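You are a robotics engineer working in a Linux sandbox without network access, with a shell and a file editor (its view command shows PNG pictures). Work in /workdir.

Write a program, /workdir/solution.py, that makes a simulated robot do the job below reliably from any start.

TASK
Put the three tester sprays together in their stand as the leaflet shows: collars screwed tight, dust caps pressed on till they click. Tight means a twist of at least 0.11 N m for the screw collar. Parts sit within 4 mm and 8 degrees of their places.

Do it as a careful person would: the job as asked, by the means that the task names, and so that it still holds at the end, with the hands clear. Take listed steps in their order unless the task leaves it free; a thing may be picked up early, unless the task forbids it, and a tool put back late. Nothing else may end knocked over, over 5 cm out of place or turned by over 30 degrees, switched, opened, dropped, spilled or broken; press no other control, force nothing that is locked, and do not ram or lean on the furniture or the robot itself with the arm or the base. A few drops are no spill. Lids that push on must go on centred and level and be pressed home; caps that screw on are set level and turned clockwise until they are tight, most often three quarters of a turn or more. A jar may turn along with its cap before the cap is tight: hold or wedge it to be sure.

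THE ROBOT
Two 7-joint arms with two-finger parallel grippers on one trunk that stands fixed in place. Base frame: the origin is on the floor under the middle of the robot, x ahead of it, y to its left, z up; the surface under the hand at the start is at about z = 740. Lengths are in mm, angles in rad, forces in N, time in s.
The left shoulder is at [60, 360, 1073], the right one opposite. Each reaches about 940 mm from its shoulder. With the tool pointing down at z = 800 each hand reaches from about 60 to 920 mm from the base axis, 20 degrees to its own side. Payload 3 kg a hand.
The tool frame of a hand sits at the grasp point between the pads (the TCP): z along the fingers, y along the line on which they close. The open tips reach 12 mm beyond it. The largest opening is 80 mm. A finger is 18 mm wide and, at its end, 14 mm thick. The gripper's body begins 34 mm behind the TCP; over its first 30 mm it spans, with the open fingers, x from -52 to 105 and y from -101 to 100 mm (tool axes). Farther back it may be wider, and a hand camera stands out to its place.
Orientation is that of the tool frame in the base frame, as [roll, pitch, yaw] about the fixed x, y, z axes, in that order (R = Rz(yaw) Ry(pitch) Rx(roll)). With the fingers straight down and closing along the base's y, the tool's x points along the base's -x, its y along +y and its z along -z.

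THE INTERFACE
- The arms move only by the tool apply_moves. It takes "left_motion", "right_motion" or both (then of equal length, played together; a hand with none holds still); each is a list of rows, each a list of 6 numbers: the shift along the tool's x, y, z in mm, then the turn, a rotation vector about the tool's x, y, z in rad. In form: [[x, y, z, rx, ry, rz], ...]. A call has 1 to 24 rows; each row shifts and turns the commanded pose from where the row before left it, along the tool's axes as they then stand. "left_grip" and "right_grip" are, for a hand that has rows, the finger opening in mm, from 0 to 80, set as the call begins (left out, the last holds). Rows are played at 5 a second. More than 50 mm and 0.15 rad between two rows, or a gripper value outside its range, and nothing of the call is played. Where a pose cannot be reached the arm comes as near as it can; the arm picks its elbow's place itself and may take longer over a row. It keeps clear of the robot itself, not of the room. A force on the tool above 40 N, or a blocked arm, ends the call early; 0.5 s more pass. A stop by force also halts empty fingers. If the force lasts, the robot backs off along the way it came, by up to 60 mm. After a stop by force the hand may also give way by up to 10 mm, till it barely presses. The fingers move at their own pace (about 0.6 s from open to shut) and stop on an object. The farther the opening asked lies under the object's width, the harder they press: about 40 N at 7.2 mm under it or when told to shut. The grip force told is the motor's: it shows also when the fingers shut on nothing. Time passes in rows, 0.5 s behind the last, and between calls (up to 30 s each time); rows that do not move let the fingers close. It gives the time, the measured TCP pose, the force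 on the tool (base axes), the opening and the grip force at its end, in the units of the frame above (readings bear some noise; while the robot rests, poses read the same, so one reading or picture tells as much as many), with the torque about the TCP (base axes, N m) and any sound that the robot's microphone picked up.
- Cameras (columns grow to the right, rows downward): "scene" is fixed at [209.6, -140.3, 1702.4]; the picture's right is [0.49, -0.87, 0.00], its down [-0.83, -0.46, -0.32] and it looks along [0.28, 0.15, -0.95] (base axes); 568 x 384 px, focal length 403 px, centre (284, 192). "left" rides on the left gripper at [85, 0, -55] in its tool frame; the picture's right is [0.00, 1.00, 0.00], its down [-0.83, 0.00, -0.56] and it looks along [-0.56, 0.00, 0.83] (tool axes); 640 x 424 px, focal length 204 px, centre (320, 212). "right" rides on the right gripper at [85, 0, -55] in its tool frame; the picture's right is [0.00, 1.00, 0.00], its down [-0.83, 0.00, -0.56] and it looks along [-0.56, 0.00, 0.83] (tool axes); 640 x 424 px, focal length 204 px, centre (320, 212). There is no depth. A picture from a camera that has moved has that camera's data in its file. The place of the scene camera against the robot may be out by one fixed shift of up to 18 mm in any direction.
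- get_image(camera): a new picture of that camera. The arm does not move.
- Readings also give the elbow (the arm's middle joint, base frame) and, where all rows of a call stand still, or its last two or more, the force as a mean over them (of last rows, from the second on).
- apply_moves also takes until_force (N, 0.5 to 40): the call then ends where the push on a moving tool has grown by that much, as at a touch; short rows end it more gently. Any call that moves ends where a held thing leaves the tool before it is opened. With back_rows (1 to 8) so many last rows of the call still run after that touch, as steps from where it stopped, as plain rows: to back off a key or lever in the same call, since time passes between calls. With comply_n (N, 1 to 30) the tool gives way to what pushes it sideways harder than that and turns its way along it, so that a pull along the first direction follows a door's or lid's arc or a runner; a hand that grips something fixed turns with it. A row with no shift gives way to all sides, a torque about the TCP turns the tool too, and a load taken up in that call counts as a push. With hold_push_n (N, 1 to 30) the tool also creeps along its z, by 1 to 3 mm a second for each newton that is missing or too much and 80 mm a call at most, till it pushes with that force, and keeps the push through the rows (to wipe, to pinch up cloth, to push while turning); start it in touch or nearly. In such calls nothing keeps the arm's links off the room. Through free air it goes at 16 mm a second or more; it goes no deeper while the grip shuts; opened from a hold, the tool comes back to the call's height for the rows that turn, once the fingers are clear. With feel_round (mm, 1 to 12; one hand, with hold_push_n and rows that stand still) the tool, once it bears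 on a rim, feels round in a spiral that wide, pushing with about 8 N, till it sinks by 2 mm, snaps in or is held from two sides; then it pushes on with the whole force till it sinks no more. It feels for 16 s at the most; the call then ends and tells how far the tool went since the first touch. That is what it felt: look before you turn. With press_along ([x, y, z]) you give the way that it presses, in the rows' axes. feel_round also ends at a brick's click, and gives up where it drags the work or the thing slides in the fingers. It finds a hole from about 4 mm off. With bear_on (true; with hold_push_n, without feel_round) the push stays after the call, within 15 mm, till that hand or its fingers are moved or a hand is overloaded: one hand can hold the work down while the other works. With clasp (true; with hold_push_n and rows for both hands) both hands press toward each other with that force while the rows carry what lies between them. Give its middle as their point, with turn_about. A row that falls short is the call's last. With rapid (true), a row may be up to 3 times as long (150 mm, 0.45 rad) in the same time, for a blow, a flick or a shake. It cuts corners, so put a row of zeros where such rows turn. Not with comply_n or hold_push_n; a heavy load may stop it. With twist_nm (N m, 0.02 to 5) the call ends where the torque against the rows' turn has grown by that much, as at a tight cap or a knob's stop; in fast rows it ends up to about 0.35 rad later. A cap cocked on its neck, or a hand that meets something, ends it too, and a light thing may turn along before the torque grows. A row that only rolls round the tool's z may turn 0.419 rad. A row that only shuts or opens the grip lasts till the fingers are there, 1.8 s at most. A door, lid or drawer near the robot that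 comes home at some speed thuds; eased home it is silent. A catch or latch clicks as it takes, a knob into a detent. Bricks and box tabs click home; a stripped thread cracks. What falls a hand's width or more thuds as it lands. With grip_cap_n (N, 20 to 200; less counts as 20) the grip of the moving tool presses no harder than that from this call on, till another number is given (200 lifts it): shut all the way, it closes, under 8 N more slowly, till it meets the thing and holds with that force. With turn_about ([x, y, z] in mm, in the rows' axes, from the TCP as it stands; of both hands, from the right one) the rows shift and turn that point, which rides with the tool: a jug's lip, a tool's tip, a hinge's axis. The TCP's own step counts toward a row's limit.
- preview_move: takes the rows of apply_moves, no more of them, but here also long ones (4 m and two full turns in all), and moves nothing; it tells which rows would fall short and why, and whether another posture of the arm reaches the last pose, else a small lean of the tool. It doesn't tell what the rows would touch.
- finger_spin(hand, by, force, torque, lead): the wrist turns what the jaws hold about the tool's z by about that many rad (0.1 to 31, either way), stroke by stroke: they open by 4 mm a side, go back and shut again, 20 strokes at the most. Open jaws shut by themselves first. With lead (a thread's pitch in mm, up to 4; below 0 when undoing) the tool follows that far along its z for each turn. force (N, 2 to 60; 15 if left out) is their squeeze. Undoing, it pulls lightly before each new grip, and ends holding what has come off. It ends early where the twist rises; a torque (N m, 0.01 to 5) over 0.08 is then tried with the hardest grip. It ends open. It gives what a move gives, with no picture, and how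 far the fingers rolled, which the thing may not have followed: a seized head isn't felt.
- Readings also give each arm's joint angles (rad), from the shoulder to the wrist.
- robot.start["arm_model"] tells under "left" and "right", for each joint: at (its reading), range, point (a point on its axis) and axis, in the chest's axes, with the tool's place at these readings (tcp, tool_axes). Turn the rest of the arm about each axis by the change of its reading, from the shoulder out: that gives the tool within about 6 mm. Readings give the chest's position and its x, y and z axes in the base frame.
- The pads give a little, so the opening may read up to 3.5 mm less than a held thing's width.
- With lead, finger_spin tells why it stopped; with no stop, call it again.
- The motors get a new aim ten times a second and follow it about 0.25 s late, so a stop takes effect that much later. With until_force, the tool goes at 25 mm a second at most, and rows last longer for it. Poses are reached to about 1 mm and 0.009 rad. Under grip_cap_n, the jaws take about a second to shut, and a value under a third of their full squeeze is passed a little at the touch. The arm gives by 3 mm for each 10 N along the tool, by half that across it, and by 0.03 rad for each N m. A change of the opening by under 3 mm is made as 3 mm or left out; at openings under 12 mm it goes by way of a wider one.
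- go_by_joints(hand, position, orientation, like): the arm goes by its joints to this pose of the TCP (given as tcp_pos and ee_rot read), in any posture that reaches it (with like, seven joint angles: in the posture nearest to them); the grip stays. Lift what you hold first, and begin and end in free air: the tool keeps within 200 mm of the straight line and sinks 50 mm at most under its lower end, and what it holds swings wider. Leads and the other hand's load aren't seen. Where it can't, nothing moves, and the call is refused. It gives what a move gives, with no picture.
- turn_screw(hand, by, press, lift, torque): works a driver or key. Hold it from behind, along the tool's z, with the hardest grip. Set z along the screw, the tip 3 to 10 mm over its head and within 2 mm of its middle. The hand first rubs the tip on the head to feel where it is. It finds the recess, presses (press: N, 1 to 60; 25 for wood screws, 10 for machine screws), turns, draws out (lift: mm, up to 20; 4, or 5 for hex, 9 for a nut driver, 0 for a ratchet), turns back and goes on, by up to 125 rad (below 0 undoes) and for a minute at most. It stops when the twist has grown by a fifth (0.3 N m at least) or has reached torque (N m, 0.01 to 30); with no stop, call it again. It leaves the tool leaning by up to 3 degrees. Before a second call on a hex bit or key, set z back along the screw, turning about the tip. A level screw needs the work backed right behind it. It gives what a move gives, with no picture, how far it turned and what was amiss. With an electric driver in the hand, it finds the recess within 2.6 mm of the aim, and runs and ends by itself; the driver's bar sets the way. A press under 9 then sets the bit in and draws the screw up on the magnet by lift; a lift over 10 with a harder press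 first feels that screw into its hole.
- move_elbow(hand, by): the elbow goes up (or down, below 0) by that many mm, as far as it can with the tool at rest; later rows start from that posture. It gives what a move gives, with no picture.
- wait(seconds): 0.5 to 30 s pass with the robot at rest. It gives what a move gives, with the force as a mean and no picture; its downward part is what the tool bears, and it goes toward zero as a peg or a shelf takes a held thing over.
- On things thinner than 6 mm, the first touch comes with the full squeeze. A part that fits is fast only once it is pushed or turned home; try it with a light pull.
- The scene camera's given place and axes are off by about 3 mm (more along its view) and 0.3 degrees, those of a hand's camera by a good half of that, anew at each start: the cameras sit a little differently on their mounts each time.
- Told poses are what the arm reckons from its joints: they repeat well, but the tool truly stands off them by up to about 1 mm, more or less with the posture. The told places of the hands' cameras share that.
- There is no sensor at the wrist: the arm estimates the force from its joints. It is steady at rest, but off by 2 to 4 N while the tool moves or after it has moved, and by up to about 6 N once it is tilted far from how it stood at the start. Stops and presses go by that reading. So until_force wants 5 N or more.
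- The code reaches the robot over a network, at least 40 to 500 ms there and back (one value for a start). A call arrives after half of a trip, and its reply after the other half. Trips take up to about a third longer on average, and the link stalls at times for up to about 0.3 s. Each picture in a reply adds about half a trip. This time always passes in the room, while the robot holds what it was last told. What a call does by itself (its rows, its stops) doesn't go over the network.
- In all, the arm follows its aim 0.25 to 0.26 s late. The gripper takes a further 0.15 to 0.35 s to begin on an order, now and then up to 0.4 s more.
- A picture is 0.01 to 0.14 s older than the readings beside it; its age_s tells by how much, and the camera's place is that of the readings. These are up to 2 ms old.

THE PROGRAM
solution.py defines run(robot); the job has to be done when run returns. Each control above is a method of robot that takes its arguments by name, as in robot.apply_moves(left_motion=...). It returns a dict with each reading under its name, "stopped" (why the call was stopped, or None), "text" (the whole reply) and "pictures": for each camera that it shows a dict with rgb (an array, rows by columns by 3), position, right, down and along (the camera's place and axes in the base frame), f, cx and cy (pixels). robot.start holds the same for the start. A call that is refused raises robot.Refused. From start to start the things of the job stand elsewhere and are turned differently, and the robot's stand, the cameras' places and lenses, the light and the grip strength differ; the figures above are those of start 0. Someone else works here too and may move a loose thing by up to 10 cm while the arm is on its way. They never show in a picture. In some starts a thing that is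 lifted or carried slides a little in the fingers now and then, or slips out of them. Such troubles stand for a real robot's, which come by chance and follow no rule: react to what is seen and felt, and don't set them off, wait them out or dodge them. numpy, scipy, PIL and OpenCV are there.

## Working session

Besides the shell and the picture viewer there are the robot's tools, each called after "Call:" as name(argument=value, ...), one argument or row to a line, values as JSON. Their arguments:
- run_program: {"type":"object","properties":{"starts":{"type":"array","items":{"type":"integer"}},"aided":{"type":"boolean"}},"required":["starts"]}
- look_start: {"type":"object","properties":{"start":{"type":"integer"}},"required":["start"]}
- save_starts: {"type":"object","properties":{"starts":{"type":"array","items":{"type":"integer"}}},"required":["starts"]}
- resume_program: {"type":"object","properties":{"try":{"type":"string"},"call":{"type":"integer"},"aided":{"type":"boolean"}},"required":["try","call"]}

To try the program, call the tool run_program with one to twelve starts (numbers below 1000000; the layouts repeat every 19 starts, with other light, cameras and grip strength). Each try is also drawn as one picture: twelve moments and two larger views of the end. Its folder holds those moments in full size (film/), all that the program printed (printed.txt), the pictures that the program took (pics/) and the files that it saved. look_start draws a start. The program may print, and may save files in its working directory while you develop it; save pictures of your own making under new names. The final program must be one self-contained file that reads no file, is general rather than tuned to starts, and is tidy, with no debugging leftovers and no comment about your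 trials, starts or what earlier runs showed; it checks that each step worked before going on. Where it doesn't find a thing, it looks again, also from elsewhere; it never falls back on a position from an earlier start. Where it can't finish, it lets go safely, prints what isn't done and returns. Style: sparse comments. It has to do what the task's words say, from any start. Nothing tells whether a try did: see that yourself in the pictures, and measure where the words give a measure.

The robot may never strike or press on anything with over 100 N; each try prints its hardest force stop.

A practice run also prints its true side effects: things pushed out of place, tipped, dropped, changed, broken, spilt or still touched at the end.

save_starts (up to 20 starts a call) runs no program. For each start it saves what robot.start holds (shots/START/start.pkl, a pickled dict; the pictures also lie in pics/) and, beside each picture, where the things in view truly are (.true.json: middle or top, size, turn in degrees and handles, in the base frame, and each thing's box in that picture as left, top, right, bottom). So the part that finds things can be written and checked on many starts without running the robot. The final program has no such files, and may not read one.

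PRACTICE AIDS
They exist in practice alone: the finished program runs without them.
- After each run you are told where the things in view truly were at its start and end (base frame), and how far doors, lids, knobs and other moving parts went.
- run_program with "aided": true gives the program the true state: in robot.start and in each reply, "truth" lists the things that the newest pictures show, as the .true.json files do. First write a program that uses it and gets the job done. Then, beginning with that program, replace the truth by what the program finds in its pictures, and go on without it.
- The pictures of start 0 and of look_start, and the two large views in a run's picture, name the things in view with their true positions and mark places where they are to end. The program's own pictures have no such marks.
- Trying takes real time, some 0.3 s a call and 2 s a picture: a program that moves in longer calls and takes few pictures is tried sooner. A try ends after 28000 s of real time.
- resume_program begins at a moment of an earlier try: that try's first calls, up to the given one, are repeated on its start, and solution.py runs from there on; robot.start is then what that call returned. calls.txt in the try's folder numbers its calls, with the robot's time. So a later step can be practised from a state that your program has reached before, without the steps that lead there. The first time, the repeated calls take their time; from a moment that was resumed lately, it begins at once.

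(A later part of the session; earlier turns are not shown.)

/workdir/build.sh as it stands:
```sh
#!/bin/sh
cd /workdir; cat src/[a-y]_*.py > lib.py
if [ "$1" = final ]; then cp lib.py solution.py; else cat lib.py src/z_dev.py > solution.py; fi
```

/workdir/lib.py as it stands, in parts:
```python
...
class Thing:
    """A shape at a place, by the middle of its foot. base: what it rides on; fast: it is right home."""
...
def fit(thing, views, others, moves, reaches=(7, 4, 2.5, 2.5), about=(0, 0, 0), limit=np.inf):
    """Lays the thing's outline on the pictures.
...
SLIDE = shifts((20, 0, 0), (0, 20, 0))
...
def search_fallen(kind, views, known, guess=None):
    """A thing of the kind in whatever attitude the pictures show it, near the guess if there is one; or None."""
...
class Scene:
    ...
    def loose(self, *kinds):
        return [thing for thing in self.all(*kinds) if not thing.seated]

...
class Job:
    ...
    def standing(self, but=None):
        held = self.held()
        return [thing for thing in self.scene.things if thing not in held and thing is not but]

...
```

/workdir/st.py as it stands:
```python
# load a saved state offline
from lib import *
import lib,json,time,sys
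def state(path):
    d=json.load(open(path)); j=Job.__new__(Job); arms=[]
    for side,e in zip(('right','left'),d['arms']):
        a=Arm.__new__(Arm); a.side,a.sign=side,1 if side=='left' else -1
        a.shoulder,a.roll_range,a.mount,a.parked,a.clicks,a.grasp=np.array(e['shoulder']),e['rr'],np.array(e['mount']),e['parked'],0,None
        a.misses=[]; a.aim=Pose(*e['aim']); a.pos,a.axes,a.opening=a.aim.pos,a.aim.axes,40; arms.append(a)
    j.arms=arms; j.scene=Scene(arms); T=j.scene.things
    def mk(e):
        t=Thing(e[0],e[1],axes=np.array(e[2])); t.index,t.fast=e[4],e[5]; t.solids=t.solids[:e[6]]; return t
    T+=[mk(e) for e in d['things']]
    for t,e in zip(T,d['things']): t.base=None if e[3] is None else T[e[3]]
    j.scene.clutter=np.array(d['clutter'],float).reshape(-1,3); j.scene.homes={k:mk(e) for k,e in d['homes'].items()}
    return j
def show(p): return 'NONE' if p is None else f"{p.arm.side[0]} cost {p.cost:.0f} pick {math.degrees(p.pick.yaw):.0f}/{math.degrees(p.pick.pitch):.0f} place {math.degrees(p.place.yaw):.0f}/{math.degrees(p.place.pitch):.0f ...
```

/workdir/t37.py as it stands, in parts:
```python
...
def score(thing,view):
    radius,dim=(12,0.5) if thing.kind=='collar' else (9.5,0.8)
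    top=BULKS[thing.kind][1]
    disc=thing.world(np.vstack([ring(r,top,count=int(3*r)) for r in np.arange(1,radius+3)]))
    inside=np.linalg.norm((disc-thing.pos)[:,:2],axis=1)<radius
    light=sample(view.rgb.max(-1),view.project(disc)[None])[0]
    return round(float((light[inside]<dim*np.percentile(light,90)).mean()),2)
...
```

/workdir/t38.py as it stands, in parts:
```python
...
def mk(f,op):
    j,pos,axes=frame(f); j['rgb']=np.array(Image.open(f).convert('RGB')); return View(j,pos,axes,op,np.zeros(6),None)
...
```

```bash
cd /workdir && cat src/z_dev.py; cat res.py; cat t39.py
```

```text
# ======== DEV ========
import time as _time, pickle as _pickle, traceback as _tb
_LOG=open('log.txt','w'); _S={'n':0,'t':0.0,'truth':None,'job':None,'t0':_time.time()}
def log(*a):
    f=lambda x: str(np.round(x,1).tolist()).replace(',','') if isinstance(x,np.ndarray) else f'{x:.2f}' if isinstance(x,float) else str(x)
    _LOG.write(f"#{_S['n']} {_S['t']:.0f}s "+' '.join(map(f,a))+'\n'); _LOG.flush()
_KIND={'tester stand':'stand','mist pump':'pump','tester sign':'sign','screw collar':'collar','dust cap':'cap','pump holder':'pump holder'}
def _true(thing):
    best=None
    for t in _S['truth'] or []:
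        k=_KIND.get(t['name']) or ('spray bottle' in t['name'] and t['name'].split()[0])
        if k==thing.kind:
            mid=thing.world([0,0,(BULKS[k][1] if k in BULKS else t['size'][2])/2]); d=np.array(t['centre'])-mid
            if best is None or norm(d)<norm(best[0]): best=(d,t)
    if not best: return ''
    return f"TRUE{np.round(best[0],1).tolist()} dyaw {math.degrees(wrap(math.radians(best[1]['yaw'])-thing.yaw,math.pi)):.1f} tilt {best[1].get('tilt')}".replace(',','')
class _Robot:
    def __init__(s,r): s.r=r; s.start=r.start; s.Refused=r.Refused
    def __getattr__(s,name):
        def call(**k):
            r=getattr(s.r,name)(**k); _S['n']+=1; _S['t']=r.get('time',_S['t'])
            if name=='get_image': _S['truth']=r.get('truth')
            else:
                h='left' if 'left_motion' in k or k.get('hand')=='left' else 'right'
                o={a:b for a,b in k.items() if 'motion' not in a}
                ex=[l for l in r['text'].split('\n') if not l.startswith(('time','left','chest','right','truth','stops so'))]
                o={a.replace(h+'_',''):b for a,b in o.items()}; ex=[l.replace('the force on the tool changed by as much as was asked','TOUCH').split('; the commanded pose now lies')[0] for l in ex]
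                if o or ex: log('   ',h[0],len(k.get(h+'_motion',[])),o,np.array(r[h+'_tcp_pos']),'yaw %.3f'%r[h+'_ee_rot'][2],'F',np.array(r[h+'_contact_force']),'Mz',r[h+'_moment'][2],'op',r[h+'_opening'],' | '.join(ex)[:230])
            return r
        return call
_look=Arm.look
def look(self):
    v=_look(self); v.n=_S['n']; j=_S['job']
    _pickle.dump(dict(pic=dict(position=v.told_eye,right=v.told_axes[:,0],down=v.told_axes[:,1],along=v.told_axes[:,2],f=v.focal,cx=v.centre[0],cy=v.centre[1]),side=self.side,pos=self.pos,axes=self.axes,opening=self.opening,mount=self.mount,load=v.load and (v.load.kind,v.load.pos,v.load.axes),things=[(t.kind,t.pos,t.axes) for t in j.standing()],truth=_S['truth']),open(f'look{v.n:03d}.pkl','wb'))
    return v
Arm.look=look
_fit=fit
def fit(*a,**k):
    r=_fit(*a,**k); _S['fit']=r; return r
_locate=Job.locate
def locate(self,thing,views,*a,**k):
    r=_locate(self,thing,views,*a,**k); t=r or thing
    log('  locate',thing.kind,len(views),bool(r),'n',_S['fit'][0],'sh',_S['fit'][1],_S['fit'][2],'d',(t.pos-thing.pos)[:2],'%.1f'%math.degrees(wrap(t.yaw-thing.yaw)),'at',t.pos,_true(t)); return r
Job.locate=locate
_pres=View.presence
def presence(self,thing,others):
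    r=_pres(self,thing,others)
    if r[0]>30 and r[1]<0.55: log('  presence',thing.kind,thing.pos,r[0],float(r[1]))
    return r
View.presence=presence
_cg=Job.check_grasp
def check_grasp(self,arm,view):
    g=arm.grasp; before=_true(view.load); ld=view.load; _cg(self,arm,view); s=arm.grasp
    log('  inhand',g.thing.kind,'n','dfoot',s.foot-g.foot,'dpitch %.1f'%math.degrees(s.pitch-g.pitch),'before',before[:22],'after',_true(view.load))
Job.check_grasp=check_grasp
def _trace(name,desc=lambda *a:''):
    f=getattr(Job,name)
    def g(self,*a,**k):
        log(name.upper(),desc(*a),'real %.0f'%(_time.time()-_S['t0']))
        try: return f(self,*a,**k)
        except Trouble as t: log('TROUBLE in',name,t); raise
    setattr(Job,name,g)
_trim=Arm.trim
def trim(self,goal,foot=(0,0,0),within=0.5):
    _trim(self,goal,foot,within)
    if within<0.5: log('  trim',goal.pos[:2],'off',(self.pos+self.axes@foot-goal.pos-goal.axes@foot)[:2])
Arm.trim=trim
_sf=search_fallen
def search_fallen(kind,views,known,guess=None):
    t=_sf(kind,views,known,guess); log('  FALLEN',kind,len(views),*([t.pos,'tilt %.0f'%math.degrees(math.acos(np.clip(t.axes[2,2],-1,1))),_true(t)] if t else ['NONE'])); return t
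_trace('examine',lambda t:t.kind); _trace('drag',lambda t:t.kind); _trace('set_down'); _trace('survey'); _trace('tighten'); _trace('withdraw'); _trace('place',lambda p:p.thing.kind); _trace('screw'); _trace('sink'); _trace('press'); _trace('push_sign')
_trace('pick',lambda p:f"{p.thing.kind} {p.arm.side} cost {p.cost:.0f} at {p.thing.pos.round()} yaw {math.degrees(p.pick.yaw):.0f} pitch {math.degrees(p.pick.pitch):.0f} to {p.goal.pos.round()} {'seat' if p.goal.seated else 'spot'}")
REPEATS=3
def _dump(j):
    T=j.scene.things; ix=lambda t: None if t is None else T.index(t)
    th=lambda t: None if t is None else (t.kind,t.pos.tolist(),t.axes.tolist(),ix(t.base),t.index,bool(t.fast),len(t.solids))
    return dict(things=[th(t) for t in T],clutter=j.scene.clutter.astype(np.int16).tolist(),homes={k:th(t) for k,t in j.scene.homes.items()},goal=th(j.errand and j.errand.goal),blocked=ix(j.blocked),
        arms=[dict(mount=a.mount.tolist(),parked=a.parked,tfc=[x.tolist() for x in a.tool_from_camera],aim=(a.aim.pos.tolist(),a.aim.yaw,a.aim.pitch),shoulder=a.shoulder.tolist(),rr=[float(x) for x in a.roll_range],
        grasp=a.grasp and (ix(a.grasp.thing),a.grasp.foot.tolist(),a.grasp.pitch,a.grasp.twist)) for a in j.arms],n=_S['n'])
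def _restore(robot,d):
    def init(a,robot,side):
        e=d['arms'][side=='left']; a.robot,a.side,a.sign=robot,side,1 if side=='left' else -1
        a.shoulder,a.roll_range,a.mount,a.parked,a.clicks,a.grasp=np.array(e['shoulder']),e['rr'],np.array(e['mount']),e['parked'],0,None
        a.misses=[]; a.joint_ranges=np.array(robot.start['arm_model'][side]['range']); a.easy_joints=[0.185,0.075,0.077,2.112,-0.007,0.953,0.267]; a.tool_from_camera=[np.array(x) for x in e['tfc']]; a.read(robot.start if side+'_tcp_pos' in robot.start else robot.wait(seconds=0.5)); a.aim=Pose(*e['aim']); a.aim_axes=a.aim.axes
    Arm.__init__=init; j=Job(robot); T=j.scene.things
    def mk(e):
        t=Thing(e[0],e[1],axes=np.array(e[2])); t.index,t.fast=e[4],e[5]; t.solids=t.solids[:e[6]]; return t
    T+=[mk(e) for e in d['things']]
    for t,e in zip(T,d['things']): t.base=None if e[3] is None else T[e[3]]
    j.scene.clutter=np.array(d['clutter'],float).reshape(-1,3); j.scene.homes={k:mk(e) for k,e in d['homes'].items()}; j.blocked=None if d['blocked'] is None else T[d['blocked']]
    if d['goal']: goal=mk(d['goal']); goal.base=None if d['goal'][3] is None else T[d['goal'][3]]
    for a,e in zip(j.arms,d['arms']):
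        if e['grasp']: g=a.grasp=Grasp(T[e['grasp'][0]],a.pos,a.axes); g.foot,g.pitch,g.twist=np.array(e['grasp'][1]),*e['grasp'][2:]; j.errand=Plan(0,a,g.thing,goal,None,None)
    _S['n']=d['n']; return j
def _saving(name):
    f=getattr(Job,name)
    def g(self,*a,**k):
        open(f"state{_S['n']:03d}{name[0]}.json",'w').write(__import__('json').dumps(_dump(self),default=float)); return f(self,*a,**k)
    setattr(Job,name,g)
_saving('step'); _saving('withdraw')
RESUME=None
def run(robot):
    robot=_Robot(robot)
    job=_S['job']=_restore(robot,RESUME) if RESUME else Job(robot)
    if RESUME:
        survey=job.survey
        def first():
            job.survey=survey
            if RESUME.get('trouble'): raise Trouble('resumed')
        job.survey=first
    try: job.run()
    except Exception: log(_tb.format_exc()); print(_tb.format_exc().splitlines()[-1][:200])
    log('END real %.0f'%(_time.time()-_S['t0']))
_RNG=np.random.default_rng(0)
def _arm_drop(arm,row):
    """the next moves open the hand at that row"""
    follow=arm.follow; left=[row]
    def f(poses,rest=0,grip=None,**o):
        if not arm.grasp: del arm.follow; return follow(poses,rest,grip,**o)
        if len(poses)+rest<=left[0]: left[0]-=len(poses)+rest+3; return follow(poses,rest,grip,**o)
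        del arm.follow; k=max(left[0],0); poses=poses+poses[-1:]*rest
        if k>1: follow(poses[:k-1])
        log('DROP',arm.grasp.thing.kind,arm.pos)
        follow(poses[max(k-1,0):k+3],grip=arm.opening+10); arm.set_grip(0)
        return 'the held thing left the tool'
    arm.follow=f
# res.py state.json : dev build that resumes from a saved state
import sys,json,os
os.system('./build.sh'); d=json.load(open(sys.argv[1])); d['trouble']=sys.argv[1].endswith('w.json')
s=open('solution.py').read().replace('RESUME=None\n','RESUME='+repr(d)+'\n'); open('solution.py','w').write(s); print('call',d['n'])
from st import *
import re,json,sys
from t38 import mk
n=[int(x) for x in re.findall(r'#(\d+) \S+ PICK cap.* seat',open('runs/035_start56/log.txt').read())][1]
d=json.load(open(f'runs/035_start56/state{n:03d}s.json'))
loose=[e for e in d['things'] if e[0]=='cap' and e[3] is None]
for e,(p,ax) in zip(loose,[([513,175,772],turn([math.pi,0,0])),([461,100,740],np.eye(3))]): e[1],e[2]=p,ax.tolist()
json.dump(d,open('state113.json','w'))
j=state('state113.json'); j.doubted,j.silent,j.astray=set(),set(),{}; j.blocked=None; sc=j.scene
for t in sc.things: print(t.kind,t.pos.round().astype(int).tolist(),end='; ')
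cap=sc.loose('cap')[0]; show=lambda p: p and (round(p.cost),p.arm.side,p.thing.kind,round(p.pick.pitch,2),round(p.place.pitch,2),p.goal.pos.round())
print('\naside',show(sc.plan_aside(cap)),'holder gone',show(sc.plan_aside(cap,[sc.one('pump holder')])))
views=[mk(f'runs/054_start113/pics/{k}.png',80) for k in ('354_left','356_left','358_left','361_right','363_right','366_right')]
print([j.recognise(t,views) for t in sc.loose('cap')])
print(j.take_stock(views),[(t.pos.round(),bool(t.fallen),t in j.astray) for t in sc.loose('cap')])
```

```bash
cd /workdir && ls runs/054_start113 runs/054_start113/pics | tr '\n' ' ' | cut -c1-2500; echo; head -5 runs/054_start113/calls.txt; grep -n get_image runs/054_start113/calls.txt | sed -n 55,100p | tr '\n' ';'; cat t38.py
```

```text
runs/054_start113: calls.txt film film.png pics printed.txt solution.py  runs/054_start113/pics: 000_left.json 000_left.png 000_right.json 000_right.png 000_scene.json 000_scene.png 004_right.json 004_right.png 006_right.json 006_right.png 009_right.json 009_right.png 013_left.json 013_left.png 015_left.json 015_left.png 018_left.json 018_left.png 022_right.json 022_right.png 025_right.json 025_right.png 031_right.json 031_right.png 033_right.json 033_right.png 041_right.json 041_right.png 044_right.json 044_right.png 046_right.json 046_right.png 053_right.json 053_right.png 055_right.json 055_right.png 061_right.json 061_right.png 064_right.json 064_right.png 066_right.json 066_right.png 072_right.json 072_right.png 075_right.json 075_right.png 081_right.json 081_right.png 083_right.json 083_right.png 086_right.json 086_right.png 093_right.json 093_right.png 096_right.json 096_right.png 101_right.json 101_right.png 105_left.json 105_left.png 107_left.json 107_left.png 1130_left.json 1130_left.png 1132_left.json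 1132_left.png 1134_left.json 1134_left.png 1138_right.json 1138_right.png 113_left.json 113_left.png 1140_right.json 1140_right.png 1142_right.json 1142_right.png 1145_left.json 1145_left.png 1147_left.json 1147_left.png 115_left.json 115_left.png 121_left.json 121_left.png 124_left.json 124_left.png 126_left.json 126_left.png 132_left.json 132_left.png 134_left.json 134_left.png 140_left.json 140_left.png 142_left.json 142_left.png 145_left.json 145_left.png 150_left.json 150_left.png 153_left.json 153_left.png 192_left.json 192_left.png 195_left.json 195_left.png 201_left.json 201_left.png 203_left.json 203_left.png 243_left.json 243_left.png 245_left.json 245_left.png 250_left.json 250_left.png 252_left.json 252_left.png 291_left.json 291_left.png 293_left.json 293_left.png 304_left.json 304_left.png 306_left.json 306_left.png 308_left.json 308_left.png 311_right.json 311_right.png 314_right.json 314_right.png 316_right.json 316_right.png 319_left.json 319_left.png 321_left.json 321_left.png 324_left.json 324_left.png 326_left.json 326_left.png 332_left.json 332_left.png 334_left.json 334_left.png 340_left.json 340_left.png 347_left.json 347_left.png 349_left.json 349_left.png 354_left.json 354_left.png 356_left.json 356_left.png 358_left.json 358_left.png 361_right.json 361_right.png 363_right.json 363_right.png 366_right.json 366_right.png 368_right.json 368_right.png 370_right.json 370_right.png 375_right.json 375_right.png 377_right.json 377

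1 3.0 s apply_moves
2 5.3 s apply_moves
3 5.4 s get_image
4 7.8 s apply_moves
5 7.9 s get_image
271:271 572.1 s get_image;273:273 575.0 s get_image;276:276 595.0 s get_image;278:278 598.5 s get_image;280:280 607.3 s get_image;282:282 611.5 s get_image;288:288 621.7 s get_image;290:290 626.0 s get_image;296:296 635.3 s get_image;302:302 647.5 s get_image;304:304 651.8 s get_image;309:309 658.6 s get_image;311:311 661.1 s get_image;313:313 664.0 s get_image;316:316 671.2 s get_image;318:318 673.7 s get_image;320:320 676.6 s get_image;322:322 685.1 s get_image;324:324 689.3 s get_image;329:329 698.0 s get_image;331:331 702.3 s get_image;339:339 739.2 s get_image;341:341 742.7 s get_image;346:346 750.1 s get_image;348:348 752.0 s get_image;352:352 758.1 s get_image;354:354 762.5 s get_image;356:356 766.9 s get_image;362:362 776.3 s get_image;364:364 778.2 s get_image;368:368 783.8 s get_image;370:370 788.8 s get_image;372:372 792.5 s get_image;377:377 799.7 s get_image;379:379 801.6 s get_image;383:383 807.4 s get_image;385:385 811.3 s get_image;387:387 815.5 s get_image;392:392 824.7 s get_image;394:394 829.0 s get_image;547:547 991.2 s get_image;549:549 993.8 s get_image;551:551 996.7 s get_image;554:554 1003.9 s get_image;556:556 1006.4 s get_image;558:558 1009.3 s get_image;from t37 import *
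T=np.array([[0,-0.83,-0.56],[1,0,0],[0,-0.56,0.83]]); T=Rotation.from_matrix(T).as_matrix()
def frame(f):
    j=json.load(open(f[:-4]+'.json')); eye,ax=camera_frame(j); axes=ax@T.T; return j,eye-axes@[85,0,-55],axes
def mk(f,op):
    j,pos,axes=frame(f); j['rgb']=np.array(Image.open(f).convert('RGB')); return View(j,pos,axes,op,np.zeros(6),None)
def one(run):
    fs=sorted([f for f in glob.glob(run+'/pics/*.png') if 'scene' not in f and os.path.exists(f[:-4]+'.json')],key=lambda f:int(f.split('/')[-1].split('_')[0])); out=[]
    for a,b in zip(fs,fs[1:]):
        _,p,ax=frame(b); _,q,bx=frame(a)
        for kind,z,op in (('cap',793,49),('collar',785,53)):
            if abs(p[2]-z)<2 and norm((p-q)[:2])<8 and q[2]>p[2]+5 and a[-9:]==b[-9:] and abs(ax[:,1]@bx[:,1])<0.7:
                vs=[mk(a,op),mk(b,op)]; g=Thing(kind,[*p[:2],740]); m=fit(g,vs,[],SLIDE+shifts(2*UP))
                if m.share>0.4 and m.points>40:
                    g.pos[2]=740; out.append((kind,[score(g,v) for v in vs],a[5:],round(m.share,2),round(ax[2,2],2)))
    return out
if __name__=='__main__':
    runs=sorted(glob.glob('runs/03[4-9]_start*')+glob.glob('runs/04[2-7]_start*')+glob.glob('runs/05[0-4]_start*'))
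    R=[x for r in mp.Pool(2).map(one,runs,1) for x in r]
    for k in ('cap','collar'):
        a=sorted([x for x in R if x[0]==k],key=lambda x:-min(x[1])); print(k,len(a),np.percentile([min(x[1]) for x in a],[50,90,99]),np.percentile([max(x[1]) for x in a],[50,90,99]))
        for x in a[:10]: print('  ',*x)
```

```bash
cd /workdir && cat src/d_arm.py | sed -n 1,240p
```

```text
# ---------------------------------------------------------------- arms

class Trouble(Exception):
    """Something went wrong that a new look and another try may mend."""


class Pose:
    """The tool pointing down, headed along yaw (not wrapped) and pitched about the line on which it closes."""

    def __init__(self, pos, yaw=0.0, pitch=0.0):
        self.pos, self.yaw, self.pitch = np.array(pos, float), yaw, pitch
        c, s = math.cos(pitch), math.sin(pitch)
        self.axes = spin(yaw) @ np.array([[-c, 0, s], [0, 1, 0], [-s, 0, -c]])

    def shifted(self, by):
        return Pose(self.pos + by, self.yaw, self.pitch)

    def at_height(self, z):
        return self.shifted((z - self.pos[2]) * UP)

    def steps_to(self, other, length, angle):
        swing = math.hypot(other.yaw - self.yaw, other.pitch - self.pitch)
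        n = math.ceil(max(norm(other.pos - self.pos) / length, swing / angle) - 1e-6)
        return [Pose(self.pos + k * (other.pos - self.pos), self.yaw + k * (other.yaw - self.yaw),
                     self.pitch + k * (other.pitch - self.pitch)) for k in np.arange(1, n + 1) / max(n, 1)]


def trace(corners, length, angle):
    return [pose for a, b in zip(corners, corners[1:]) for pose in a.steps_to(b, length, angle)]


class Grasp:
    """How a thing sits in the hand: its foot in tool axes, the pitch that sets it upright, its yaw less the hand's.

    A pump pinched by its flange lies along the closing line instead; endwise then holds its axes."""

    def __init__(self, thing, pos, axes, seen=None):
        seen = seen or thing
        self.thing, self.foot = thing, (seen.pos - pos) @ axes
        inside = axes.T @ seen.axes
        self.pitch = math.atan2(-inside[0, 2], -inside[2, 2])
        level = Pose(pos, 0, self.pitch).axes @ inside
        self.twist = math.atan2(level[1, 0], level[0, 0])
        self.width = girth(seen, pos, axes)
        self.endwise = inside if self.width == FLANGE_WIDTH else None

    def pose_for(self, foot, yaw):
        pose = Pose(foot, yaw, self.pitch)
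        return pose.shifted(-pose.axes @ self.foot)

    def load_at(self, pos, axes):
        inside = Pose(pos, 0, self.pitch).axes.T @ spin(self.twist) if self.endwise is None else self.endwise
        return Thing(self.thing.kind, pos + axes @ self.foot, axes=axes @ inside)


UPPER_ARM, FOREARM, WRIST_BACK, WRIST_SIDE, FOREARM_KINK = 326.6, 392.8, 207.0, 88.0, 0.212


def rows_between(pos, axes, poses):
    rows = []
    for pose in poses:
        rows.append([*((pose.pos - pos) @ axes), *Rotation.from_matrix(axes.T @ pose.axes).as_rotvec()])
        pos, axes = pose.pos, pose.axes
    return [[float(value) for value in row] for row in rows]


class Arm:
    def __init__(self, robot, side):
        self.robot, self.side, self.sign = robot, side, 1 if side == 'left' else -1
        model = robot.start['arm_model'][side]
        self.shoulder = np.array(robot.start['chest position']) + model['point'][1]
        roll_sign = np.sign(model['axis'][6][2])
        self.roll_range = sorted(roll_sign * np.array(model['range'][6]))
        self.joint_ranges, self.easy_joints = np.array(model['range']), list(model['at'])
        self.mount, self.grasp, self.parked, self.clicks = np.zeros(6), None, False, 0
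        # The poses in which the hand has failed to take a fallen thing since its last success.
        self.misses = []
        self.read(robot.start)
        eye, axes = camera_frame(robot.start['pictures'][side])
        self.tool_from_camera = (self.pos - eye) @ axes, axes.T @ self.axes
        self.aim = Pose(self.pos, self.bearing(self.pos) + roll_sign * model['at'][6])
        self.resync()

    def read(self, reply):
        self.pos = np.array(reply[self.side + '_tcp_pos'], float)
        self.axes = Rotation.from_euler('xyz', reply[self.side + '_ee_rot']).as_matrix()
        self.opening = reply[self.side + '_opening']
        self.torque = reply[self.side + '_moment'][2]
        self.joints = np.array(reply[self.side + '_joint angles'])

    def listen(self, reply):
        self.clicks += bool(re.search('heard.*(snap|click)', reply.get('text', '')))

    @property
    def pose(self):
        yaw = self.aim.yaw + wrap(heading(self.axes[:, 1]) - self.aim.yaw)
        return Pose(self.pos, yaw, math.atan2(self.axes[:, 2] @ spin(yaw)[:, 0], -self.axes[2, 2]))

    def resync(self):
        self.aim, self.aim_axes = self.pose, self.axes

    def bearing(self, pos):
        return math.atan2(*(pos - self.shoulder)[1::-1])

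    def posture(self, pose):
        """With the elbow up: wrist, forearm's direction, room to full stretch (mm) and to the roll's ends (rad)."""
        z = pose.axes[:, 2]
        wrist = back = pose.pos - WRIST_BACK * z
        for _ in range(4):
            way = wrist - self.shoulder
            span = norm(way)
            bend = math.acos(np.clip((span ** 2 + FOREARM ** 2 - UPPER_ARM ** 2) / (2 * span * FOREARM), -1, 1))
            slope = math.asin(way[2] / span) - bend - FOREARM_KINK
            forearm = spin(self.bearing(wrist)) @ [math.cos(slope), 0, math.sin(slope)]
            outward = forearm - (forearm @ z) * z
            outward /= norm(outward)
            wrist = back - WRIST_SIDE * outward
        plain = pose.yaw - self.bearing(pose.pos)
        roll = plain + wrap(math.atan2(-outward @ pose.axes[:, 1], -outward @ pose.axes[:, 0]) - plain)
        slack = UPPER_ARM + FOREARM - norm(wrist - self.shoulder)
        return wrist, forearm, slack, min(roll - self.roll_range[0], self.roll_range[1] - roll)

    def reaches(self, pose, spare=6.0):
        _, _, slack, roll_room = self.posture(pose)
        return slack > spare and roll_room > 0.12

    def drawn_in(self, pose):
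        """The pose, moved toward the shoulder if it lies at the very end of the arm's reach or beyond."""
        lack = max(3 - self.posture(pose)[2], 0)
        return pose.shifted(-1.25 * lack * spin(self.bearing(pose.pos))[:, 0])

    def swings(self, start, end):
        """Whether the arm reaches all poses on the way between two, a little higher up."""
        return all(self.reaches(pose.shifted(50 * UP), 0) for pose in start.steps_to(end, 80, 0.3))

    def crossing(self, start, end):
        """The corners of a way between two poses, bent toward the shoulder if the straight one is out of reach."""
        middle = Pose((start.pos + end.pos) / 2, (start.yaw + end.yaw) / 2, (start.pitch + end.pitch) / 2)
        inward = -spin(self.bearing(middle.pos))[:, 0]
        ways = [[start, end]] + [[start, middle.shifted(by * inward), end] for by in (40, 80, 120)]
        return next((way for way in ways if all(self.posture(pose)[2] > 0 for pose in trace(way, 40, 0.2))), ways[0])

    def follow(self, poses, rest=0, grip=None, **options):
        """Plays the poses as rows; returns why they were stopped, if they were."""
        if grip is not None:
            options[self.side + '_grip'] = float(np.clip(grip, 0, 80))
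        poses = poses + [(poses or [self.aim])[-1]] * rest or [self.aim]
        for first in range(0, len(poses), 24):
            path = [self.aim, *poses[first:first + 24]]
            rows = rows_between(self.aim.pos, self.aim_axes, path[1:])
            try:
                reply = self.robot.apply_moves(**{self.side + '_motion': rows}, **options)
            except self.robot.Refused as refusal:
                raise Trouble(f'a move of the {self.side} arm was refused: {refusal}')
            self.read(reply)
            self.listen(reply)
            stopped = reply['stopped']
            self.aim = self.nearest_on(path) if stopped else path[-1]
            self.aim_axes = self.aim.axes
            if stopped:
                if 'measured one' in stopped:
                    self.resync()
                return stopped
        return None

    def nearest_on(self, path):
        fine = [path[0], *trace(path, 0.2, 0.004)]
        return min(fine, key=lambda pose: norm(pose.pos - self.pos) + 100 * norm(pose.axes - self.axes))

    def move(self, *corners, stride=45.0, rest=0, grip=None):
        """Goes through free air, from corner to corner."""
        poses, last = [], self.aim
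        for corner in corners:
            steps = last.steps_to(corner, stride, 0.14)
            poses += [last] * bool(poses and steps) + steps
            last = corner
        stopped = self.follow(poses, rest, grip)
        if stopped:
            raise Trouble(f'the {self.side} arm was stopped: {stopped}')
        missed = norm(self.pos - self.aim.pos)
        if rest and missed > 2:
            self.resync()
            if missed > 15:
                raise Trouble(f'the {self.side} arm fell short')

    def jammed(self):
        """Whether a joint other than the wrist's roll stands at the end of its range."""
        return abs(self.joint_ranges - self.joints[:, None])[:6].min() < 0.03

    def unwind(self):
        """Goes by the joints to the pose aimed at, into an easy posture."""
        angles = Rotation.from_matrix(self.aim.axes).as_euler('xyz')
        try:
            self.read(self.robot.go_by_joints(hand=self.side, position=self.aim.pos.tolist(),
                                              orientation=angles.tolist(), like=self.easy_joints))
        except self.robot.Refused as refusal:
            print(f'The {self.side} arm keeps its posture: {refusal}')

    def roll(self, yaw):
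        """Turns the upright tool about itself."""
        if self.follow(self.aim.steps_to(Pose(self.aim.pos, yaw), 1, 0.4), rest=1):
            raise Trouble(f'the {self.side} hand was stopped while turning')

    def trim(self, goal, foot=(0, 0, 0), within=0.5):
        """Nudges the hand until the point foot (tool axes) stands as it would in the goal pose."""
        for share in (1, 0.6):
            off = goal.pos + goal.axes @ foot - self.pos - self.axes @ foot
            swing = goal.yaw - self.pose.yaw
            if norm(off * [1, 1, 0.3]) < within and abs(swing) + abs(goal.pitch - self.aim.pitch) < within / 80:
                return
            self.move(Pose(self.aim.pos + share * off, self.aim.yaw + share * swing, goal.pitch), stride=15, rest=1)

    def lower(self, by, force, gentle=0.0):
        """Goes straight down, the last part slowly, until the push has grown by force; tells whether it has."""
        slow = self.aim.shifted(-max(by - gentle, 0) * UP)
        poses = self.aim.steps_to(slow, max(5.0, by / 10), 1) + slow.steps_to(self.aim.shifted(-by * UP), 2.5, 1)
        stopped = self.follow(poses, until_force=force)
        if stopped and 'as much as was asked' not in stopped:
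            raise Trouble(f'the {self.side} arm was stopped: {stopped}')
        return bool(stopped)

    def holds(self):
        return fills(self.opening, self.grasp.width)

        self.follow([], grip=opening)

    def look(self):
        reply = self.robot.get_image(camera=self.side)
        self.listen(reply)
        picture = reply['pictures'][self.side]
        (eye, axes), (shift, swing) = camera_frame(picture), self.tool_from_camera
        self.pos, self.axes = eye + axes @ shift, axes @ swing
        load = self.grasp and self.grasp.load_at(self.pos, self.axes)
        return View(picture, self.pos, self.axes, self.opening, self.mount, load)
```

```bash
cd /workdir && python3 - <<'E'
import glob,re
c=[l.split() for l in open('runs/054_start113/calls.txt')]
g=[(int(l[0]),float(l[1])) for l in c if l[3]=='get_image']
p=sorted([(int(f.split('/')[-1].split('_')[0]),f.split('_')[-1][0]) for f in glob.glob('runs/054_start113/pics/*.png')])[3:]
print(len(g),len(p),len(c))
print(' '.join(f'{a[0]}@{a[1]:.0f}={b[0]}{b[1]}' for a,b in zip(g,p)))
E
cat runs/054_start113/pics/354_left.json | head -40; ls runs/054_start113/film
```

```text
126 126 1248
3@5=4r 5@8=6r 7@11=9r 10@18=13l 12@21=15l 14@24=18l 17@48=22r 19@52=25r 24@60=31r 26@62=33r 32@72=41r 34@77=44r 36@80=46r 41@90=53r 43@92=55r 48@101=61r 50@107=64r 52@111=66r 57@119=72r 59@122=75r 64@130=81r 66@135=83r 68@138=86r 74@148=93r 76@153=96r 80@163=101r 83@173=105l 85@176=107l 90@186=113l 92@191=115l 97@202=121l 99@206=124l 101@209=126l 106@219=132l 108@223=134l 113@235=140l 115@242=142l 117@246=145l 122@255=150l 124@260=153l 159@339=192l 161@343=195l 167@353=201l 169@357=203l 205@437=243l 207@440=245l 212@449=250l 214@454=252l 250@538=291l 252@542=293l 262@557=304l 264@560=306l 266@562=308l 269@570=311r 271@572=314r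 273@575=316r 276@595=319l 278@598=321l 280@607=324l 282@612=326l 288@622=332l 290@626=334l 296@635=340l 302@648=347l 304@652=349l 309@659=354l 311@661=356l 313@664=358l 316@671=361r 318@674=363r 320@677=366r 322@685=368r 324@689=370r 329@698=375r 331@702=377r 339@739=386l 341@743=388l 346@750=393l 348@752=395l 352@758=399l 354@762=401l 356@767=403l 362@776=410l 364@778=412l 368@784=416l 370@789=418l 372@792=420l 377@800=425l 379@802=427l 383@807=431l 385@811=433l 387@816=435l 392@825=441l 394@829=443l 547@991=599l 549@994=601l 551@997=603l 554@1004=606r 556@1006=609r 558@1009=611r 561@1021=614l 563@1025=616l 724@1196=780l 726@1198=782l 728@1201=784l 731@1209=787r 733@1211=789r 735@1214=791r 738@1225=794l 740@1229=796l 896@1394=955l 898@1397=957l 900@1400=959l 903@1407=962r 905@1409=964r 907@1412=966r 910@1424=969l 912@1428=971l 1069@1595=1130l 1071@1597=1132l 1073@1600=1134l 1076@1608=1138r 1078@1610=1140r 1080@1613=1142r 1083@1624=1145l 1085@1628=1147l
{"position": [315.2, 168.9, 1100.6], "right": [-0.0005, 1.0, -0.002], "down": [0.8265, 0.0016, 0.563], "along": [0.563, -0.0014, -0.8265], "f": 204.0, "cx": 320.0, "cy": 212.0, "age_s": 0.025}00_0s.png
01_64s.png
02_107s.png
03_173s.png
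04_274s.png
05_436s.png
06_607s.png
07_861s.png
08_1060s.png
09_1303s.png
10_1522s.png
11_1808s.png
```

```bash
cd /workdir && python3 - <<'E'
from PIL import Image, ImageDraw
import glob
ns=[319,321,347,349,368,370,375,377,386,388,393,399,401,403,410,412,416,433,435,443]
W,H=400,265
im=Image.new('RGB',(W*4,H*5))
for k,n in enumerate(ns):
    f=glob.glob(f'runs/054_start113/pics/{n}_*.png')[0]
    a=Image.open(f).convert('RGB').crop((120,60,520,325)); ImageDraw.Draw(a).text((4,4),str(n),fill='red'); im.paste(a,(k%4*W,k//4*H))
im.save('v/m113.png')
E
```

```text
(no output)
```

View /workdir/v/m113.png

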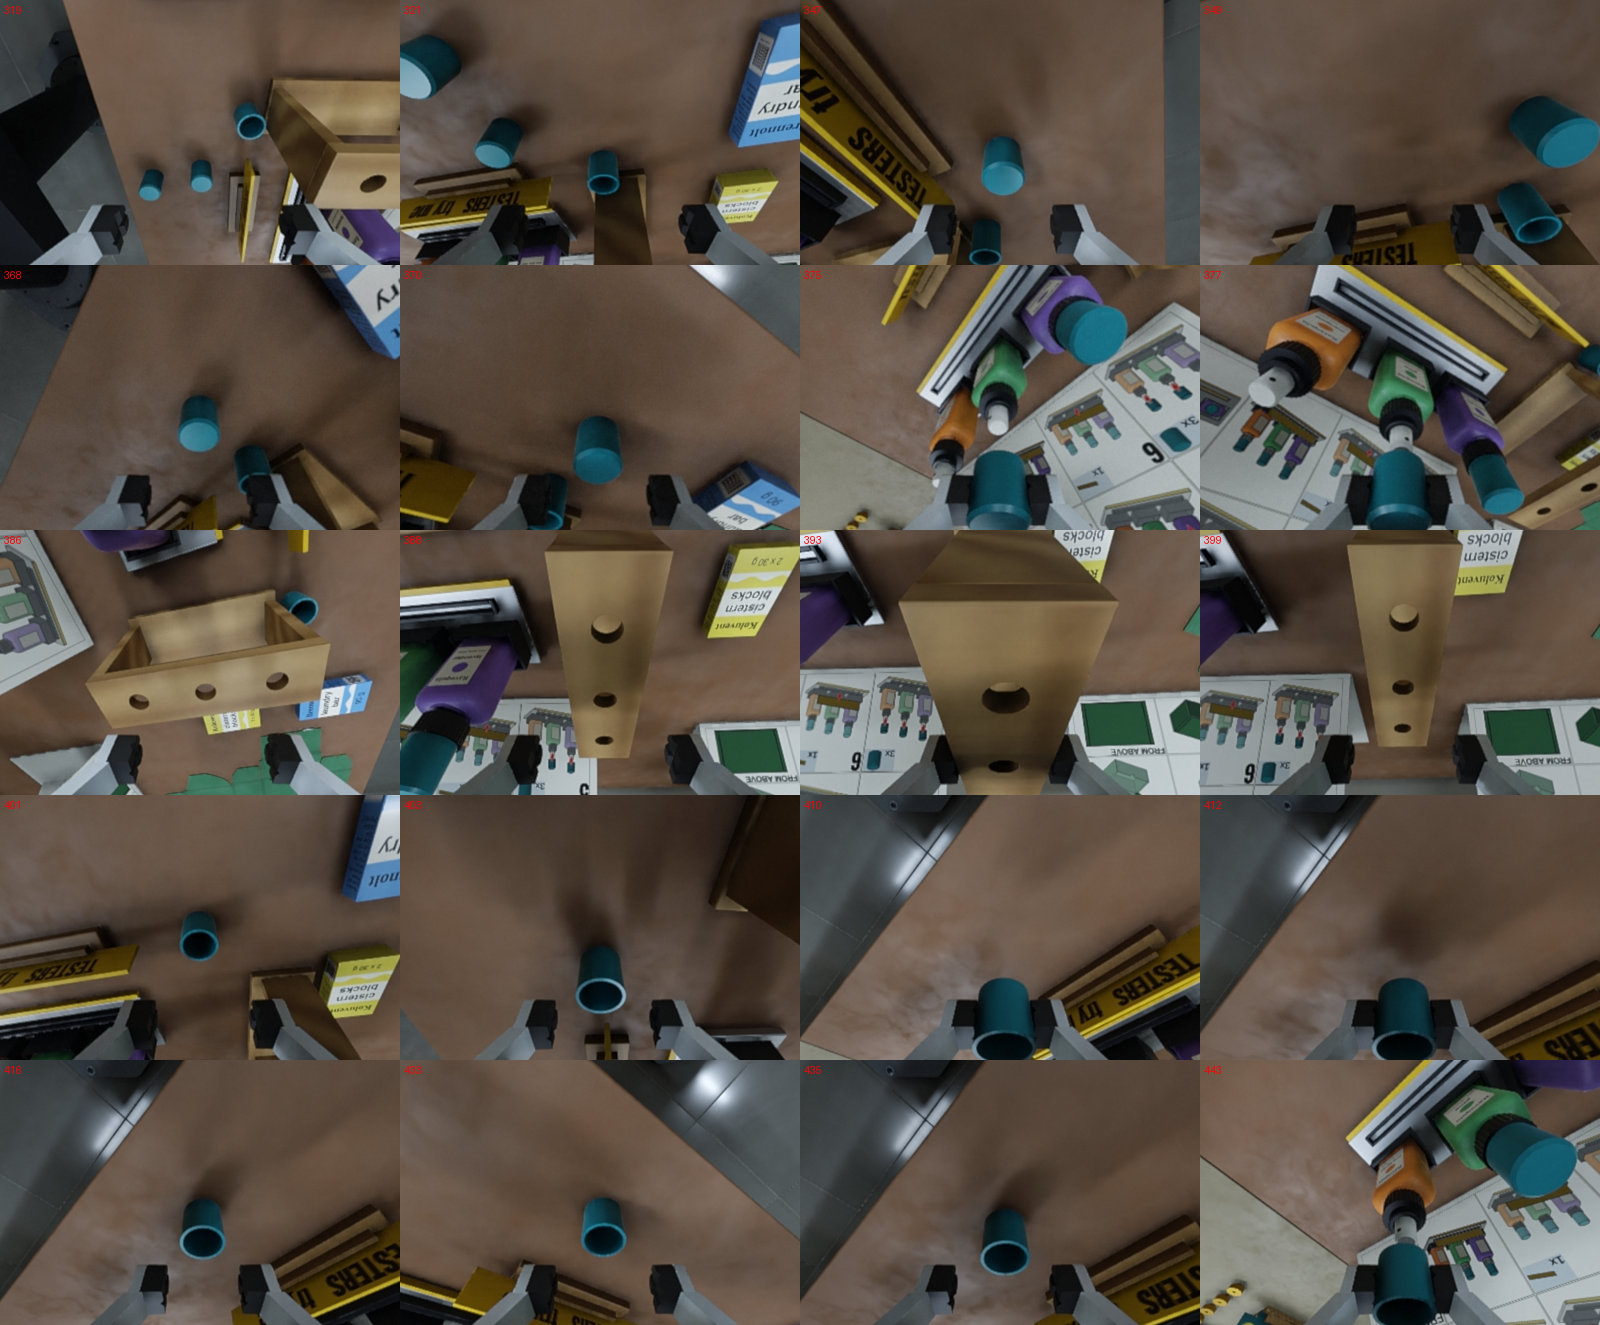

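```bash
cd /workdir && cat t37.py | head -30; cat > t40.py <<'E'
from st import *
import json
from t38 import mk,score
j=state('state113.json'); j.doubted,j.silent,j.astray=set(),set(),{}; j.blocked=None; sc=j.scene
names=('304_left','306_left','308_left','311_right','314_right','316_right','319_left','321_left')
views=[mk(f'runs/054_start113/pics/{k}.png',80) for k in names]
cap=sc.loose('cap')[0]
g=Thing('cap',[513,175,740])
m=fit(g,views,j.standing(but=cap),SLIDE); print(m,g.pos)
print([round(score(g,v),2) for v in views])
t=search_fallen('cap',views,j.standing(but=cap),g); print(t.pos,t.axes[2,2])
t=search_fallen('cap',views[:6],j.standing(but=cap)); print(t and (t.pos,t.axes[2,2]))
E
export OMP_NUM_THREADS=1; ./build.sh >/dev/null; python3 t40.py; ./build.sh final
```

```text
from lib import *
import pickle,re,glob,os,json,multiprocessing as mp
from PIL import Image
def score(thing,view):
    radius,dim=(12,0.5) if thing.kind=='collar' else (9.5,0.8)
    top=BULKS[thing.kind][1]
    disc=thing.world(np.vstack([ring(r,top,count=int(3*r)) for r in np.arange(1,radius+3)]))
    inside=np.linalg.norm((disc-thing.pos)[:,:2],axis=1)<radius
    light=sample(view.rgb.max(-1),view.project(disc)[None])[0]
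    return round(float((light[inside]<dim*np.percentile(light,90)).mean()),2)
def view(run,n):
    d=pickle.load(open(f'{run}/look{n:03d}.pkl','rb')); f=f'{run}/pics/{n:03d}_{d["side"]}.png'
    if not os.path.exists(f): return None
    pic=dict(d['pic']); pic['rgb']=np.array(Image.open(f).convert('RGB'))
    return View(pic,d['pos'],d['axes'],d['opening'],d['mount'],None)
def one(run):
    out=[]; L=open(run+'/log.txt').read().split('\n'); cur=None
    for l in L:
        m=re.match(r'#(\d+) \S+ PICK (\w+) .* pitch (\S+) to',l)
        if m: cur=m; first=None
        if 'PLACE' in l: cur=None
        m=re.match(r'#(\d+) .*locate (cap|collar) ([12]) True .* at \[(\S+) (\S+) (\S+)\]',l)
        if m and cur and cur[2]==m[2]:
            if m[3]=='1': first=int(m[1])
            elif first and abs(float(m[6])-740)<1:
                t=Thing(m[2],[float(x) for x in m.groups()[3:]]); vs=[view(run,first),view(run,int(m[1]))]
                if all(vs): out.append((m[2],[score(t,v) for v in vs],run[5:],first,int(m[1]),cur[3]))
                cur=None
    return out
if __name__=='__main__':
Match(points=262, share=0.7464387464387464, latest=1.0, merit=np.float64(67.49755392393902)) [512.79355657 175.57393642 740.        ]
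[0.93, 0.9, 0.0, 0.95, 1.0, 0.99, 1.0, 0.93]
[512.22118445 175.44049594 740.        ] 1.0
(array([396.6824719,  86.7518952, 740.       ]), np.float64(1.0))
```

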